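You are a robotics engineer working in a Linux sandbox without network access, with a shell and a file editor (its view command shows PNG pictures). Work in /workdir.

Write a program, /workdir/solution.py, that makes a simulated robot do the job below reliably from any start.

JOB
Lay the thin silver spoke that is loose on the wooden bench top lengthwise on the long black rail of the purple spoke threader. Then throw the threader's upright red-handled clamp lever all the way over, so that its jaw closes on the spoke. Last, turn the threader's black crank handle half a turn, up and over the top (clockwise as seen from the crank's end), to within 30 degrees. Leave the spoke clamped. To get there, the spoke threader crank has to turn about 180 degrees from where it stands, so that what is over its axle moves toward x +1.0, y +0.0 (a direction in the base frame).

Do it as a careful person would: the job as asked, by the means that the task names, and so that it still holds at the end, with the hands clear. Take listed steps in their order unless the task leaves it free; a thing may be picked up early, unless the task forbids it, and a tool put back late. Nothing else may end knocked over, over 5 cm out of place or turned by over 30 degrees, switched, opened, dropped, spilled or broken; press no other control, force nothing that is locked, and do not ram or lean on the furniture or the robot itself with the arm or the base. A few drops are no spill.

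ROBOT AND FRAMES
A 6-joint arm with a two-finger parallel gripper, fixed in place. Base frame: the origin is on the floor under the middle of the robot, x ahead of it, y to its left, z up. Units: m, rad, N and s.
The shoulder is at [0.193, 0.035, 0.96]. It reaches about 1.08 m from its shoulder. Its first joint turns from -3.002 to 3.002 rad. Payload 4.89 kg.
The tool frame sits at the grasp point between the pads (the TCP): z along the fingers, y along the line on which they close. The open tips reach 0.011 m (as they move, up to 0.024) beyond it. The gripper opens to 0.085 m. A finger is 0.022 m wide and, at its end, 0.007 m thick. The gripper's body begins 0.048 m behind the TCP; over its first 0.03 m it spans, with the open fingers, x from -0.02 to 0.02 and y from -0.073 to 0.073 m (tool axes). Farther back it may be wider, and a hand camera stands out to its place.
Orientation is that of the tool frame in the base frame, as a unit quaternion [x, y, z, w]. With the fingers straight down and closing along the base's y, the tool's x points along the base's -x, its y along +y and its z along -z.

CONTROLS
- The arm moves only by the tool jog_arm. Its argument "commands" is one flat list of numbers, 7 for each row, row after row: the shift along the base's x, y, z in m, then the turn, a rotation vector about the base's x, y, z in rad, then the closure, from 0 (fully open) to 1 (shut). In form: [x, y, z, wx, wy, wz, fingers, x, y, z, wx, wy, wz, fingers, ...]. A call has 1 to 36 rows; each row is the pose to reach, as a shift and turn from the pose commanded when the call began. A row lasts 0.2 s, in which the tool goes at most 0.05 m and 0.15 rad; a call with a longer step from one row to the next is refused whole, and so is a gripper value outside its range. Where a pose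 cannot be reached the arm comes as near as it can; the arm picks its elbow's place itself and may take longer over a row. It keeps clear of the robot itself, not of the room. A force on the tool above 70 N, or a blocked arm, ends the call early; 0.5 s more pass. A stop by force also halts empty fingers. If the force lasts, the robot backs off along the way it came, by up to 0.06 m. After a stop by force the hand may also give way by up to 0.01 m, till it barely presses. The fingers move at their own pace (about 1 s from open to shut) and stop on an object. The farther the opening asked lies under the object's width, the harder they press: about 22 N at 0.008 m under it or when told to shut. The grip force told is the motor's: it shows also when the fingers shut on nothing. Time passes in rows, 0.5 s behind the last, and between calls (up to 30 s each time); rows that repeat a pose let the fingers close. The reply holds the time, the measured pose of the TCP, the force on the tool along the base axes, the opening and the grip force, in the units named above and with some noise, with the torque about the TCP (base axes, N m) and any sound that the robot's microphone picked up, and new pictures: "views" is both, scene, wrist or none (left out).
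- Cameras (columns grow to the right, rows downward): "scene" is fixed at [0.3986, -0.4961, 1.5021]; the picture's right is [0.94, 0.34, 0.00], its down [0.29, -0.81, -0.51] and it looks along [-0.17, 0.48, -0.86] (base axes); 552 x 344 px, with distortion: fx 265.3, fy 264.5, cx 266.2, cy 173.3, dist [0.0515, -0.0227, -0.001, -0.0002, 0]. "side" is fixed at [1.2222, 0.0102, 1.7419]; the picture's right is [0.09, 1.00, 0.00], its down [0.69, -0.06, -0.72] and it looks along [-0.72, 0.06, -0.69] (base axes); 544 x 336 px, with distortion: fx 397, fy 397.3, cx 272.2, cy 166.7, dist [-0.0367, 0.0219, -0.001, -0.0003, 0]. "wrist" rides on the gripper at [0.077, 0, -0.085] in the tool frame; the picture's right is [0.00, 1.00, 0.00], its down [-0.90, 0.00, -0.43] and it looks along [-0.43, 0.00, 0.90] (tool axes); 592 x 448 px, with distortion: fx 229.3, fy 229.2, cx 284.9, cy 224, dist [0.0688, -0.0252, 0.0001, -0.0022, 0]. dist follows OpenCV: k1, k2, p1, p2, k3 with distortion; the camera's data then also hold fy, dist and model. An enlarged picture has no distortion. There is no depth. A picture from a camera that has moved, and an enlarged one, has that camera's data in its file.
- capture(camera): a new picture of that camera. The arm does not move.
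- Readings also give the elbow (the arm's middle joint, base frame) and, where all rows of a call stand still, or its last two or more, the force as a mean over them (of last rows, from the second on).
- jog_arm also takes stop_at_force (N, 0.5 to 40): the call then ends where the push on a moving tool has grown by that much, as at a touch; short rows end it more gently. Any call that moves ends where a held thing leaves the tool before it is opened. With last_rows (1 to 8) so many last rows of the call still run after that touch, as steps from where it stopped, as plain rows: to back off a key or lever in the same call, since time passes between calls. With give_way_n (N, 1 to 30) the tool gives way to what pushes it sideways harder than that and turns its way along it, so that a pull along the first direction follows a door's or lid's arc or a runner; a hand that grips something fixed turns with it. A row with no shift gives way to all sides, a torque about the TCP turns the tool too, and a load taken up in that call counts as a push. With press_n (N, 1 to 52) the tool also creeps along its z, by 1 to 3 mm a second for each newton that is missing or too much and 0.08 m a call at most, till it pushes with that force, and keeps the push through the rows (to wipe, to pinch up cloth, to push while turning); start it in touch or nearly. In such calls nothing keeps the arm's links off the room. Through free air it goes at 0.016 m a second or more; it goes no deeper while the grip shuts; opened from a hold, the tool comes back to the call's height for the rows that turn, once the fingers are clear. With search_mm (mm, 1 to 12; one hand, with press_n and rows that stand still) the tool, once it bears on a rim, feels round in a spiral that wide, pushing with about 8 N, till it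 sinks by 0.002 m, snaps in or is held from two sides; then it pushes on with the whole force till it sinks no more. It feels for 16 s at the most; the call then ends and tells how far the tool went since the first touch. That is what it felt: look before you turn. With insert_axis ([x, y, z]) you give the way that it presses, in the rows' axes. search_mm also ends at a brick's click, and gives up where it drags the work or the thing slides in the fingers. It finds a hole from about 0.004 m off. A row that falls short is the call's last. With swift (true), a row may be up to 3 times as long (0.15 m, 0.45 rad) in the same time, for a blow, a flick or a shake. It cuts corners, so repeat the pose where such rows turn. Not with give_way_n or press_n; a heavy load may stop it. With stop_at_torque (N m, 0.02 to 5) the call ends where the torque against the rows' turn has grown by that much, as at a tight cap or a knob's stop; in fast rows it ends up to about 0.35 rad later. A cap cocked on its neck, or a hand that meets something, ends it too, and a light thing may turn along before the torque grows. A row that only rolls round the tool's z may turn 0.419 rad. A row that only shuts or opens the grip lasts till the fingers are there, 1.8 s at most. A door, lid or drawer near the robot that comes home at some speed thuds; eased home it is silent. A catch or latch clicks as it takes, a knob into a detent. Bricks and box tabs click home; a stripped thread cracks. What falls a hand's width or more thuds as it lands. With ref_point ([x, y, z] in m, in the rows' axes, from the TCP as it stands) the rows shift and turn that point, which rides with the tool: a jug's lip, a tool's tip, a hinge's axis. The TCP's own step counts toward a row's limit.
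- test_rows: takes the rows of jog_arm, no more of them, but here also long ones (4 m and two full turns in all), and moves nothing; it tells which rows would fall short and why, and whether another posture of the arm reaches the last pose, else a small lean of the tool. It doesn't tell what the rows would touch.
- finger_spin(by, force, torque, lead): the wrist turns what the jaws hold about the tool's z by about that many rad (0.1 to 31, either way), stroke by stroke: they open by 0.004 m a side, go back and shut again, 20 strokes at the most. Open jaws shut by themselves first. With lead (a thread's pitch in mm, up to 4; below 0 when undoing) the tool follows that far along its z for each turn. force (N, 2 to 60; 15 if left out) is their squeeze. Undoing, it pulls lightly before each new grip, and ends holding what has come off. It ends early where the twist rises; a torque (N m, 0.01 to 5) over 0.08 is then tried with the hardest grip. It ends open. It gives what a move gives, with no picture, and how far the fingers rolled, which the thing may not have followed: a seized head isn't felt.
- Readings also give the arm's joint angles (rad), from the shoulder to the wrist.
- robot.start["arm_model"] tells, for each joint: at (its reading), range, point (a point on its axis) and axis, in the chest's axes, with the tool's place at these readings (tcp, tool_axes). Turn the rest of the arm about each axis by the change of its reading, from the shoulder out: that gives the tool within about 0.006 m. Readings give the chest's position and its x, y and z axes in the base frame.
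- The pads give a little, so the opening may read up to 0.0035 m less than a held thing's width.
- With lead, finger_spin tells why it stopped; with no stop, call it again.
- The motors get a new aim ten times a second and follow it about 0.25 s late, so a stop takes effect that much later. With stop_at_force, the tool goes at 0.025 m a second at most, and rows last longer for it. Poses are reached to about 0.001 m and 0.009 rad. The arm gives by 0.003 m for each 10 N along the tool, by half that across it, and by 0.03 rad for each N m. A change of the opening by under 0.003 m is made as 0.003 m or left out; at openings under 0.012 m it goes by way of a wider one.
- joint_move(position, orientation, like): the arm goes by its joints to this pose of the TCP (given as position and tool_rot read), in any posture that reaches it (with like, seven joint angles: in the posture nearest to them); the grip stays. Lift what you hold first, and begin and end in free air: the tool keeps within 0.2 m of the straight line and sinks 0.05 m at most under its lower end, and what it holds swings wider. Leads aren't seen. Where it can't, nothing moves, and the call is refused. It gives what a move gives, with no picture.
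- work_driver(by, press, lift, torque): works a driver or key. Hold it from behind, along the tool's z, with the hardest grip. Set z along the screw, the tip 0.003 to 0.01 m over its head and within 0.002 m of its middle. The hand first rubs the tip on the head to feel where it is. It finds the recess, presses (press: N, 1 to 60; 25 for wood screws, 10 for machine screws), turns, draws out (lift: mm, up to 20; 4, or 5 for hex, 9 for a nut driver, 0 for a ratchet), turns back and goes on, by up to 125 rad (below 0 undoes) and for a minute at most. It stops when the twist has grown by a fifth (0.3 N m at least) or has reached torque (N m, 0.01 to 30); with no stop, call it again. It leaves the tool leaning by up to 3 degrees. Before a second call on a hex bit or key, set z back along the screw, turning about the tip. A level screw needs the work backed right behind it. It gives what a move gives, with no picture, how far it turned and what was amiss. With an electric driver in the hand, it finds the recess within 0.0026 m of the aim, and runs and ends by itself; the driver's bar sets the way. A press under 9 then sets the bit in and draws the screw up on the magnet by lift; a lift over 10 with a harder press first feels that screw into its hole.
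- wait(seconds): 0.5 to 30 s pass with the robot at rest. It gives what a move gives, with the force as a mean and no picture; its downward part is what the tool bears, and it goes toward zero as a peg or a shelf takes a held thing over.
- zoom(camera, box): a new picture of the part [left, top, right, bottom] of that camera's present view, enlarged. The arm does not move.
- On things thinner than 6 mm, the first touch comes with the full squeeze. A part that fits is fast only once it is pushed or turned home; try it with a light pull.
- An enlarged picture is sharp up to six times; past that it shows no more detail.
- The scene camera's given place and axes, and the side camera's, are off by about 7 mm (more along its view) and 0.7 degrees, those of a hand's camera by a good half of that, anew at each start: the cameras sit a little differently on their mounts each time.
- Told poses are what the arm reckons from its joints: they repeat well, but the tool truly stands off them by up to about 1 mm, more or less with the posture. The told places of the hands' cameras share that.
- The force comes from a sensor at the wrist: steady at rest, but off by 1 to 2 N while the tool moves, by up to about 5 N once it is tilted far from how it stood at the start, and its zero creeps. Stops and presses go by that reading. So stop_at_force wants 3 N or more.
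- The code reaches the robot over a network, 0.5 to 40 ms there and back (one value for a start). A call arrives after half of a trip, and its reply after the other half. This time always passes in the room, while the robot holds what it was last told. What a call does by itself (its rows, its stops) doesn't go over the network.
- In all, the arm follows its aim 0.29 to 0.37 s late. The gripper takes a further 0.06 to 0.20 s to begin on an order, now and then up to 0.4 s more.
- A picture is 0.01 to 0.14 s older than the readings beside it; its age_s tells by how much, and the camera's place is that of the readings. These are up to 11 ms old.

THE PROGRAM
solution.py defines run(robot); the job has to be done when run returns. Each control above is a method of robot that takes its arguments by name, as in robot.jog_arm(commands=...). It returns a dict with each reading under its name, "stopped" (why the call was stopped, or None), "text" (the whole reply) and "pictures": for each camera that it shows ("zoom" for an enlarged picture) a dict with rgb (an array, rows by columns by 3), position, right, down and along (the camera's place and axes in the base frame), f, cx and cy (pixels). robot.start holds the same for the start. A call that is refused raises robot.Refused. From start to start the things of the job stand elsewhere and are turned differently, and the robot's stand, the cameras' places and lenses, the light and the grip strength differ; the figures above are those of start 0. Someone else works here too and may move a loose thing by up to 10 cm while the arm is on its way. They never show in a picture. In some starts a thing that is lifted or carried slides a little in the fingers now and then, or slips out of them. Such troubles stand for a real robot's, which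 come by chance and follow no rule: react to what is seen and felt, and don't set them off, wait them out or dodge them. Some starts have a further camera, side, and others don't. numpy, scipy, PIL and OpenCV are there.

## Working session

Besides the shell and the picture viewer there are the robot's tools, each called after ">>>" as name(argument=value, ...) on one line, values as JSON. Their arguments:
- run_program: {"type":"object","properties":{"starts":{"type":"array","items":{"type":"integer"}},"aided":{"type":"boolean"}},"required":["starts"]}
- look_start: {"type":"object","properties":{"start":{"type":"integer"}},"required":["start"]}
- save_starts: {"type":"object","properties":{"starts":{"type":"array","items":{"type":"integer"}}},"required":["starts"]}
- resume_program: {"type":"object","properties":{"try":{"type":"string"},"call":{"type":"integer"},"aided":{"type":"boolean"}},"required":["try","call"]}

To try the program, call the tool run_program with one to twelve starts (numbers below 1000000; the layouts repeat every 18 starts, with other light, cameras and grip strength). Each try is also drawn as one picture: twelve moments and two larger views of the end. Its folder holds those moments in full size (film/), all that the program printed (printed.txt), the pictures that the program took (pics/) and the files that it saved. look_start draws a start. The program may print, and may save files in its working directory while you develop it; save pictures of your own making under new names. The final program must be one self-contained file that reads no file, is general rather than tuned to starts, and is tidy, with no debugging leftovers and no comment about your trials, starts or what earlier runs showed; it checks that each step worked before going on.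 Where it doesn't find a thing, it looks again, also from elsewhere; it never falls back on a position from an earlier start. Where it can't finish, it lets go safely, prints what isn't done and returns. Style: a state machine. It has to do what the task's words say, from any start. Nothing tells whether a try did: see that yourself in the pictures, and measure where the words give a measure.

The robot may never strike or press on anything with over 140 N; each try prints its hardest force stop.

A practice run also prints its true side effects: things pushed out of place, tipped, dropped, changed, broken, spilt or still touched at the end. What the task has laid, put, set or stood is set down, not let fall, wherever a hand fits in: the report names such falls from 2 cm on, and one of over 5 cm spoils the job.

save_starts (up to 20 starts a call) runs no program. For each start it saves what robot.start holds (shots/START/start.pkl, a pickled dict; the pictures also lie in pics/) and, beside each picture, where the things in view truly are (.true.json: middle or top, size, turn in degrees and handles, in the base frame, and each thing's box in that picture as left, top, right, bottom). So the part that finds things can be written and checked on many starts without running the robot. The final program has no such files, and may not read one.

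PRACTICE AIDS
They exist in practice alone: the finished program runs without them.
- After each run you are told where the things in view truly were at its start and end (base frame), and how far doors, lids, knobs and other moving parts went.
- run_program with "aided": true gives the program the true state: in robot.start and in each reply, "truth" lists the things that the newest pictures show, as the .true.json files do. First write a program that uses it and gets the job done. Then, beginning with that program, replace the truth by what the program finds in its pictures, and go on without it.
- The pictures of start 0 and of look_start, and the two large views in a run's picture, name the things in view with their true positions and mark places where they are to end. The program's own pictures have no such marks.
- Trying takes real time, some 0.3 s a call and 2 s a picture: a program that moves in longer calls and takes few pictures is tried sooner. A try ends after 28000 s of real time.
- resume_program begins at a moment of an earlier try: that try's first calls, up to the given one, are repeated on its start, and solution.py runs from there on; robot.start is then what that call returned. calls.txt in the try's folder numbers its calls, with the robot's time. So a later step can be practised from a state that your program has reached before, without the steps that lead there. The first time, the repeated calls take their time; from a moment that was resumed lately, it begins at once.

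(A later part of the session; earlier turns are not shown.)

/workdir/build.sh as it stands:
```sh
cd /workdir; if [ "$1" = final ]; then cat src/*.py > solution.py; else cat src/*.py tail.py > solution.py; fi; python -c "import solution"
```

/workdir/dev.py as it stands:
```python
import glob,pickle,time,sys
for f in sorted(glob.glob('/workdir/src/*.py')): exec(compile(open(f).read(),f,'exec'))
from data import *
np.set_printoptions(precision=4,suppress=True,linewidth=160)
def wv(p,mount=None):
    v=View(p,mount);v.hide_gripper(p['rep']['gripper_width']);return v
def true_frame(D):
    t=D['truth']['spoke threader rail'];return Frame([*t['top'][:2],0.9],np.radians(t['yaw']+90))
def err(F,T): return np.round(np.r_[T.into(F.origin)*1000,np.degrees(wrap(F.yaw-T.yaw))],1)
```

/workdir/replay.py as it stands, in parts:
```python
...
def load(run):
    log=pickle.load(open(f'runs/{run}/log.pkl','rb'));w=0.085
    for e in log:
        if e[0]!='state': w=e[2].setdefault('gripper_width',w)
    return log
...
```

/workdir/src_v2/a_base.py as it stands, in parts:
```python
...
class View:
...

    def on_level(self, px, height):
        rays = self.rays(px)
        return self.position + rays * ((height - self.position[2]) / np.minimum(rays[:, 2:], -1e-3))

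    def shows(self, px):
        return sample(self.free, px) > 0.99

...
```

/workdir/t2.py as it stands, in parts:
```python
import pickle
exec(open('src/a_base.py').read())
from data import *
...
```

View /workdir/runs/014_start47/film.png

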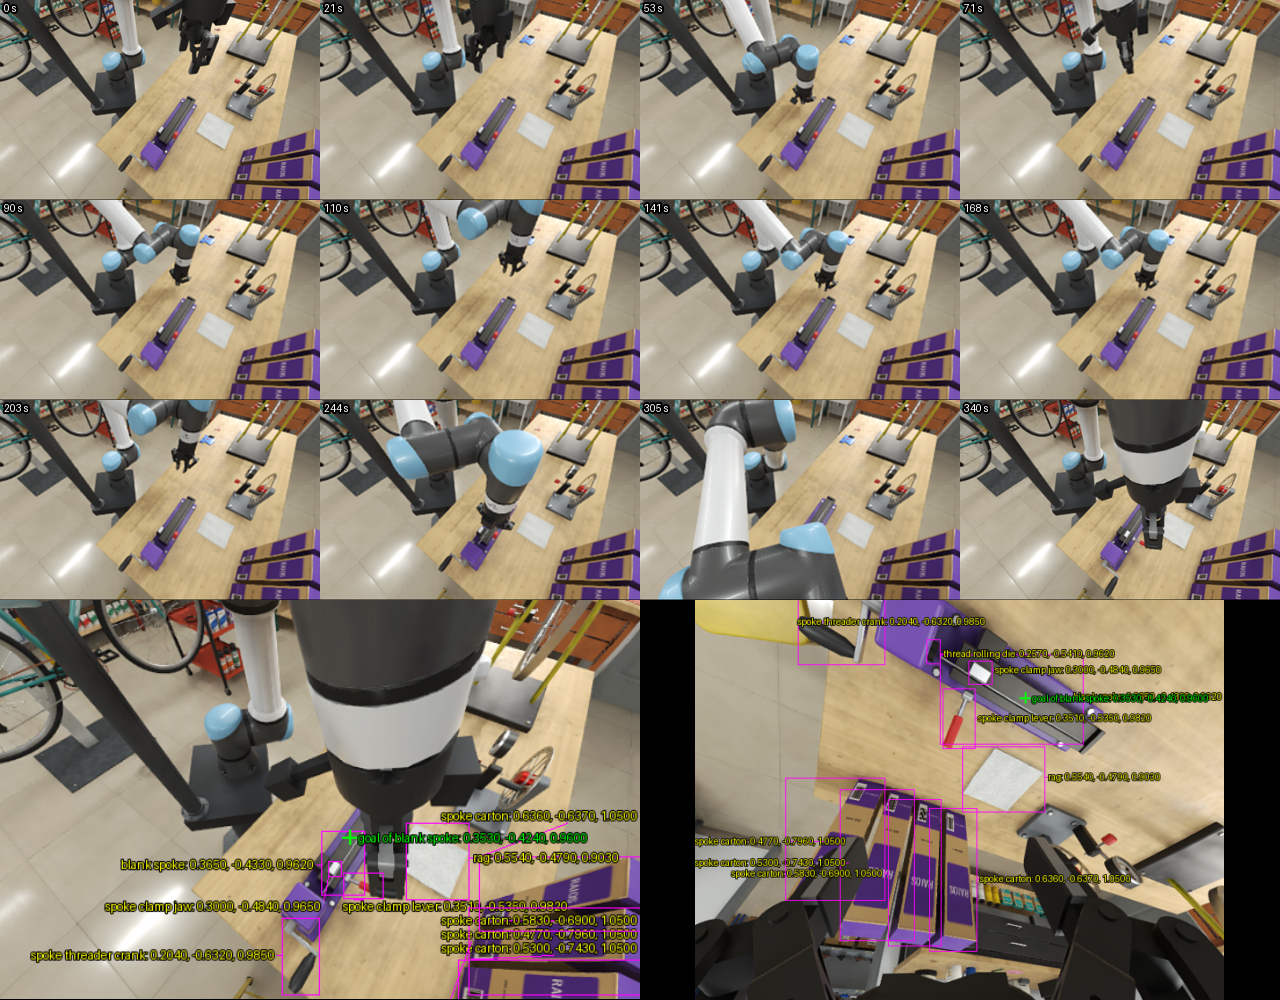

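```bash
cd /workdir && cat runs/014_start40/states.txt; echo; cat runs/014_start47/states.txt; echo; cat replay.py | head -50; python - <<'E'
import pickle, numpy as np
np.set_printoptions(precision=4, suppress=True, linewidth=170)
log=pickle.load(open('runs/014_start40/log.pkl','rb'))
for i,(n,kw,r) in enumerate(log[:75]):
    if n=='state': print(i,'STATE',kw['name'],kw['next'], None if kw['spoke'] is None else np.round(kw['spoke'],4).tolist())
    elif n=='jog_arm' and i>25: print(i,len(kw['commands'])//7,kw['commands'][-1],r['position'],r['gripper_width'],r['grasp_force'],r['ft_force'],str(r['stopped'])[:60])
E
```

```text
find_threader t=0 cpu=0.4 lvl=0.9000 sp=None g=None L=0.0 C=0.0 ['threader']
measure_threader t=13 cpu=3.3 lvl=0.9110 sp=None g=None L=-0.1 C=2.5 ['threader']
survey t=27 cpu=3.8 lvl=0.9110 sp=None g=None L=-0.1 C=2.5 ['threader', 'gauge', 'stand']
find_spoke t=32 cpu=0.8 lvl=0.9110 sp=[[1, 535, 2], [-242, 680, 2]] g=None L=-0.1 C=2.5 ['threader', 'gauge', 'stand']
pick t=48 cpu=0.2 lvl=0.8999 sp=[[1, 535, 13], [-242, 680, 13]] g=None L=-0.1 C=2.5 ['threader', 'gauge', 'stand']
find_spoke t=59 cpu=1.2 lvl=0.8999 sp=[[20, 450, 2], [-220, 598, 2]] g=None L=-0.1 C=2.5 ['threader', 'gauge', 'stand']
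pick t=73 cpu=0.1 lvl=0.8999 sp=[[20, 450, 2], [-220, 598, 2]] g=(np.float64(0.078), 0.03, True, np.float64(0.0)) L=-0.1 C=2.5 ['threader', 'gauge', 'stand']
carry t=89 cpu=1.3 lvl=0.8999 sp=[[20, 450, 2], [-220, 598, 2]] g=(np.float64(0.079), 0.03, True, np.float64(0.0)) L=-0.1 C=2.5 ['threader', 'gauge', 'stand']
lay t=99 cpu=0.1 lvl=0.8999 sp=[[0, 142, 64], [0, -141, 64]] g=None L=-0.1 C=2.5 ['threader', 'gauge', 'stand']
find_spoke t=109 cpu=1.8 lvl=0.8999 sp=[[0, 143, 62], [-1, -140, 62]] g=None L=-0.1 C=2.5 ['threader', 'gauge', 'stand']
throw_lever t=140 cpu=1.9 lvl=0.8999 sp=[[14, 142, 62], [14, -141, 62]] g=None L=63.2 C=3.6 ['threader', 'gauge', 'stand']
turn_crank t=208 cpu=0.5 lvl=0.8999 sp=[[14, 142, 62], [14, -141, 62]] g=None L=57.9 C=179.6 ['threader', 'gauge', 'stand']
final_check t=213 cpu=1.7 lvl=0.8999 sp=[[13, 142, 62], [14, -141, 62]] g=None L=57.9 C=179.6 ['threader', 'gauge', 'stand']

find_threader t=0 cpu=0.4 lvl=0.9000 sp=None g=None L=0.0 C=0.0 ['threader']
measure_threader t=14 cpu=3.4 lvl=0.9049 sp=None g=None L=-0.1 C=2.7 ['threader']
survey t=28 cpu=3.8 lvl=0.9049 sp=None g=None L=-0.1 C=2.7 ['threader', 'gauge', 'stand']
find_spoke t=28 cpu=0.2 lvl=0.9049 sp=[[174, 548, 2], [104, 274, 2]] g=None L=-0.1 C=2.7 ['threader', 'gauge', 'stand']
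pick t=45 cpu=0.2 lvl=0.9001 sp=[[174, 548, 7], [104, 274, 6]] g=(np.float64(0.051), 0.03, False, np.float64(0.0)) L=-0.1 C=2.7 ['threader', 'gauge', 'stand']
carry t=60 cpu=1.9 lvl=0.9001 sp=[[-110, 8, 4], [-110, 291, 4]] g=None L=-0.1 C=2.7 ['threader', 'gauge', 'stand']
find_spoke t=68 cpu=1.0 lvl=0.9001 sp=[[-108, 293, 2], [-111, 10, 2]] g=None L=-0.1 C=2.7 ['threader', 'gauge', 'stand']
pick t=84 cpu=0.1 lvl=0.9001 sp=[[-108, 293, 2], [-111, 10, 2]] g=(np.float64(0.078), 0.03, True, np.float64(0.0)) L=-0.1 C=2.7 ['threader', 'gauge', 'stand']
carry t=90 cpu=2.2 lvl=0.9001 sp=[[-108, 293, 2], [-111, 10, 2]] g=(np.float64(0.077), 0.03, True, np.float64(0.0)) L=-0.1 C=2.7 ['threader', 'gauge', 'stand']
lay t=91 cpu=0.0 lvl=0.9001 sp=[[-19, 232, 2], [-19, -51, 2]] g=None L=-0.1 C=2.7 ['threader', 'gauge', 'stand']
find_spoke t=103 cpu=1.0 lvl=0.9001 sp=[[-70, 238, 2], [-72, -45, 2]] g=None L=-0.1 C=2.7 ['threader', 'gauge', 'stand']
pick t=118 cpu=0.2 lvl=0.9001 sp=[[-70, 238, 2], [-72, -45, 2]] g=(np.float64(0.022), 0.03, True, np.float64(0.0)) L=-0.1 C=2.7 ['threader', 'gauge', 'stand']
carry t=119 cpu=0.0 lvl=0.9001 sp=[[-72, 235, 2], [-75, -48, 2]] g=None L=-0.1 C=2.7 ['threader', 'gauge', 'stand']
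find_spoke t=130 cpu=1.2 lvl=0.9001 sp=[[-71, 238, 2], [-76, -45, 2]] g=None L=-0.1 C=2.7 ['threader', 'gauge', 'stand']
pick t=146 cpu=0.2 lvl=0.9001 sp=[[-71, 238, 2], [-76, -45, 2]] g=(np.float64(0.023), 0.03, True, np.float64(0.0)) L=-0.1 C=2.7 ['threader', 'gauge', 'stand']
carry t=148 cpu=0.0 lvl=0.9001 sp=[[-72, 236, 2], [-80, -47, 2]] g=None L=-0.1 C=2.7 ['threader', 'gauge', 'stand']
find_spoke t=159 cpu=1.1 lvl=0.9001 sp=[[-71, 238, 2], [-80, -45, 2]] g=None L=-0.1 C=2.7 ['threader', 'gauge', 'stand']
pick t=174 cpu=0.3 lvl=0.9001 sp=[[-71, 238, 2], [-80, -45, 2]] g=(np.float64(0.024), 0.03, True, np.float64(0.0)) L=-0.1 C=2.7 ['threader', 'gauge', 'stand']
carry t=187 cpu=2.0 lvl=0.9001 sp=[[-110, 291, 4], [-110, 8, 4]] g=None L=-0.1 C=2.7 ['threader', 'gauge', 'stand']
find_spoke t=195 cpu=1.0 lvl=0.9001 sp=[[-109, 293, 2], [-111, 10, 2]] g=None L=-0.1 C=2.7 ['threader', 'gauge', 'stand']
pick t=211 cpu=0.1 lvl=0.9001 sp=[[-109, 293, 2], [-111, 10, 2]] g=(np.float64(0.078), 0.03, True, np.float64(0.0)) L=-0.1 C=2.7 ['threader', 'gauge', 'stand']
carry t=216 cpu=2.0 lvl=0.9001 sp=[[-109, 293, 2], [-111, 10, 2]] g=(np.float64(0.078), 0.03, True, np.float64(0.0)) L=-0.1 C=2.7 ['threader', 'gauge', 'stand']
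lay t=227 cpu=0.1 lvl=0.9001 sp=[[0, 141, 63], [-2, -142, 63]] g=None L=-0.1 C=2.7 ['threader', 'gauge', 'stand']
find_spoke t=236 cpu=1.7 lvl=0.9001 sp=[[1, 143, 62], [-3, -139, 62]] g=None L=-0.1 C=2.7 ['threader', 'gauge', 'stand']
throw_lever t=267 cpu=2.0 lvl=0.9001 sp=[[14, 144, 62], [14, -139, 62]] g=None L=62.0 C=1.8 ['threader', 'gauge', 'stand']
turn_crank t=334 cpu=0.5 lvl=0.9001 sp=[[14, 144, 62], [14, -139, 62]] g=None L=59.0 C=178.0 ['threader', 'gauge', 'stand']
final_check t=340 cpu=1.8 lvl=0.9001 sp=[[14, 144, 62], [14, -139, 62]] g=None L=59.0 C=178.0 ['threader', 'gauge', 'stand']

from dev import *
def load(run):
    log=pickle.load(open(f'runs/{run}/log.pkl','rb'));w=0.085
    for e in log:
        if e[0]!='state': w=e[2].setdefault('gripper_width',w)
    return log
class Tape:
    """plays back the calls of a log"""
    Refused=RuntimeError
    def __init__(s,log,i):
        s.start=log[0][2]; s.log=log; s.i=i
    def __getattr__(s,n):
        def call(**kw):
            while s.log[s.i][0]=='state': s.i+=1
            name,k,r=s.log[s.i]; s.i+=1
            assert name==n,(name,n)
            return r
        return call
def job_at(log,idx):
    """job as after the idx-th state"""
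    ks=[i for i,e in enumerate(log) if e[0]=='state'];i=ks[idx];st=log[i][1]
    j=Job(Tape(log,i+1));j.arm.mount=st['mount'].copy()
    j.threader=Frame(*st['thr']);j.lever,j.crank=st['lever'],st['crank'];j.note_threader()
    for k,sol in (('gauge',GAUGE_SOLIDS),('stand',STAND_SOLIDS)):
        if k in st['things']: j.bench.things[k]=Frame(*st['things'][k]),sol
    j.bench.level=st['thr'][0][2];j.spoke=st['spoke'];j.grasp=st.get('grasp') and Grasp(*st['grasp'])
    j.arm.reply=[e for e in log[:i] if e[0] in('jog_arm','start')][-1][2]
    sv=[k for k in ks if log[k][1]['name']=='survey']
    if sv and sv[0]<=i:
        j.bench.map_top([wvr(e[2],j.arm.mount) for e in log[:sv[0]] if e[0]=='capture' and 'wrist' in e[2]['pictures']],j.threader.origin)
    return j,i
def wvr(r,mount):
    v=View(list(r['pictures'].values())[0],mount);v.hide_gripper(r['gripper_width']);return v
def looks(log,a,b=None):
    out=[]
    for e in log[a:b]:
        if e[0]=='capture': out.append([e[2]])
        elif e[0]=='zoom': out[-1].append(dict(e[2],gripper_width=out[-1][0]['gripper_width']))
    return out
2 STATE find_threader measure_threader None
14 STATE measure_threader survey None
27 11 0.0 [0.2891, 0.3756, 1.2717] 0.0853 0.0 [1.4, -1.5, -0.2] None
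33 STATE survey find_spoke None
34 11 0.0 [0.4962, 0.5215, 1.2699] 0.0853 0.0 [0.3, -1.4, 1.2] None
40 STATE find_spoke pick [[0.6038, 0.4847, 0.9133], [0.3615, 0.631, 0.9132]]
41 3 0.6470588235294118 [0.4961, 0.5214, 1.27] 0.0304 0.0 [0.2, -1.4, 1.1] None
42 11 0.6470588235294118 [0.5352, 0.5262, 1.0856] 0.0304 0.0 [0.1, -0.2, 1.8] None
43 6 0.6470588235294118 [0.5357, 0.5262, 0.9651] 0.0304 0.0 [-0.3, 0.3, 1.1] None
45 3 0.6470588235294118 [0.536, 0.5272, 0.9584] 0.0304 0.0 [1.0, -0.5, 0.5] None
46 4 0.6470588235294118 [0.5363, 0.5274, 0.9235] 0.0304 0.0 [1.3, -0.1, 2.3] stopped in row 3: the force on the tool changed by as much a
47 3 0.6470588235294118 [0.5364, 0.5275, 0.9246] 0.0304 0.1 [0.5, -0.7, 1.3] None
48 3 1.0 [0.5363, 0.5275, 0.9246] 0.0 17.5 [0.3, -0.7, 1.3] None
49 3 0.6470588235294118 [0.5364, 0.5275, 0.9246] 0.03 0.0 [0.5, -0.7, 1.7] None
50 STATE pick find_spoke [[0.6038, 0.4847, 0.9133], [0.3615, 0.631, 0.9132]]
51 6 0.6470588235294118 [0.5356, 0.5271, 1.0645] 0.03 0.1 [0.6, -1.0, 0.5] None
52 17 0.6470588235294118 [0.4706, 0.5417, 1.2598] 0.03 0.0 [0.6, -0.4, -0.2] None
53 3 0.0 [0.4706, 0.5417, 1.2598] 0.0853 0.0 [0.3, -0.2, -0.1] None
59 8 0.0 [0.5993, 0.4141, 1.2602] 0.0853 0.1 [0.9, -1.1, 1.1] None
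62 STATE find_spoke pick [[0.6223, 0.399, 0.9019], [0.3823, 0.5489, 0.9018]]
63 3 0.6470588235294118 [0.5995, 0.4142, 1.26] 0.03 0.1 [0.9, -1.2, 0.9] None
64 14 0.6470588235294118 [0.5543, 0.4414, 1.073] 0.03 0.0 [0.3, -0.5, 0.9] None
65 6 0.6470588235294118 [0.5549, 0.4414, 0.9539] 0.03 0.1 [-0.3, -0.8, 1.3] None
67 3 0.6470588235294118 [0.5545, 0.4425, 0.9481] 0.03 0.0 [0.0, -0.5, 1.5] None
68 4 0.6470588235294118 [0.5544, 0.4426, 0.9237] 0.03 0.0 [1.2, -1.1, 1.8] stopped in row 2: the force on the tool changed by as much a
69 3 0.6470588235294118 [0.5545, 0.4428, 0.9245] 0.03 0.1 [0.6, -0.1, 1.3] None
70 3 1.0 [0.5545, 0.4428, 0.9245] 0.0032 17.8 [0.8, 0.0, 1.0] None
71 STATE pick carry [[0.6223, 0.399, 0.9019], [0.3823, 0.5489, 0.9018]]
72 4 1.0 [0.5549, 0.4419, 0.9599] 0.0032 17.2 [-0.3, 0.0, 0.3] None
74 36 1.0 [0.4968, 0.3648, 0.9581] 0.0032 17.4 [0.1, -0.4, 0.4] None
```

```bash
cd /workdir; ls runs | tr '\n' ' '; sh build.sh final; python - <<'E'
import ast,re,collections
src=open('solution.py').read(); t=ast.parse(src)
names=collections.Counter(re.findall(r'[A-Za-z_][A-Za-z_0-9]*',src))
defs=set()
for n in ast.walk(t):
    if isinstance(n,(ast.FunctionDef,ast.ClassDef)): defs.add(n.name)
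    if isinstance(n,ast.Name) and isinstance(n.ctx,ast.Store): defs.add(n.id)
    if isinstance(n,ast.Attribute) and isinstance(n.ctx,ast.Store): defs.add(n.attr)
    if isinstance(n,ast.alias): defs.add(n.asname or n.name)
    if isinstance(n,ast.arg): defs.add(n.arg)
print('\nonce:',[d for d in defs if names[d]<2]); print(max(map(len,src.split('\n'))))
print([l for l in src.split('\n') if re.search(r'\b(start \d|trial|debug|truth|TODO|pickle|open\()',l)])
E
```

```text
002_start0 003_start3 004_start3 005_start5 005_start9 006_start15 006_start5 007_start18 007_start21 007_start22 007_start23 007_start24 007_start25 007_start26 007_start27 008_start28 008_start29 008_start30 008_start31 008_start32 008_start33 008_start35 009_start3 009_start9 010_start11 010_start12 010_start4 010_start5 010_start7 010_start8 011_start0 011_start10 011_start13 011_start14 011_start15 011_start17 011_start6 011_start7 012_start10 012_start15 012_start3 012_start6 012_start8 012_start9 013_start10 013_start15 013_start3 013_start6 013_start8 013_start9 014_start36 014_start39 014_start40 014_start41 014_start42 014_start43 014_start44 014_start47 
once: ['on_level']
120
[]
```

```bash
cd /workdir && python - <<'E'
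p='src/a_base.py'; s=open(p).read()
old='''    def on_level(self, px, height):
        rays = self.rays(px)
        return self.position + rays * ((height - self.position[2]) / np.minimum(rays[:, 2:], -1e-3))

'''
assert old in s
s=s.replace(old,'')
open(p,'w').write(s)
E
grep -n "rays(" src/*.py; grep -n "\.rays\b" src/*.py
```

```text
src/a_base.py:170:    def rays(self, px):
src/c_spoke.py:35:        cells = np.stack(np.broadcast_arrays(ticks, ticks[:, None], 0.0), -1) + self.corner
src/d_arm.py:207:        cells = np.stack(np.broadcast_arrays(ticks, ticks[:, None], self.level), -1)
```

```bash
cd /workdir && python - <<'E'
p='src/a_base.py'; s=open(p).read()
a=s.index('    def rays(self, px):'); b=s.index('    def shows(self, px):')
s=s[:a]+s[b:]
open(p,'w').write(s)
E
sh build.sh final; sed -n 150,176p solution.py; tail -4 solution.py
```

```text
        tip_x, tip_y = 4.3 * opening, 0.03 + 14.0 * opening ** 2
        fingers = (np.abs(x) > tip_x - 0.05) & (y > tip_y + 0.3 * np.maximum(np.abs(x) - tip_x - 0.15, 0))
        self.free[fingers | (y > 0.58)] = 0

    def depth(self, points):
        return (points - self.position) @ self.axes[:, 2]

    def project(self, points):
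        """Pixel positions; not a number for points behind or far beside the camera."""
        local = (points - self.position) @ self.axes
        depth = np.maximum(local[..., 2], 1e-6)
        x, y = local[..., 0] / depth, local[..., 1] / depth
        r2 = x * x + y * y
        r2 = np.where(r2 < 3.2, r2, np.nan)
        k1, k2, p1, p2, k3 = self.dist
        radial = 1 + r2 * (k1 + r2 * (k2 + r2 * k3))
        u = x * radial + 2 * p1 * x * y + p2 * (r2 + 2 * x * x)
        v = y * radial + p1 * (r2 + 2 * y * y) + 2 * p2 * x * y
        return np.stack([u, v], -1) * self.focal + self.middle

    def shows(self, px):
        return sample(self.free, px) > 0.99

    @cached_property
    def colours(self):
        """For each colour, how much each pixel is of it (0 to 1)."""
        r, g, b = np.moveaxis(cv2.GaussianBlur(self.rgb, (0, 0), 0.7), -1, 0)


def run(robot):
    Job(robot).run()
```

>>> run_program(starts=[1,2,16])

```text
start 1: the simulator could not run this start; take another

start 2: the simulator could not run this start; take another

start 16: the simulator could not run this start; take another
```

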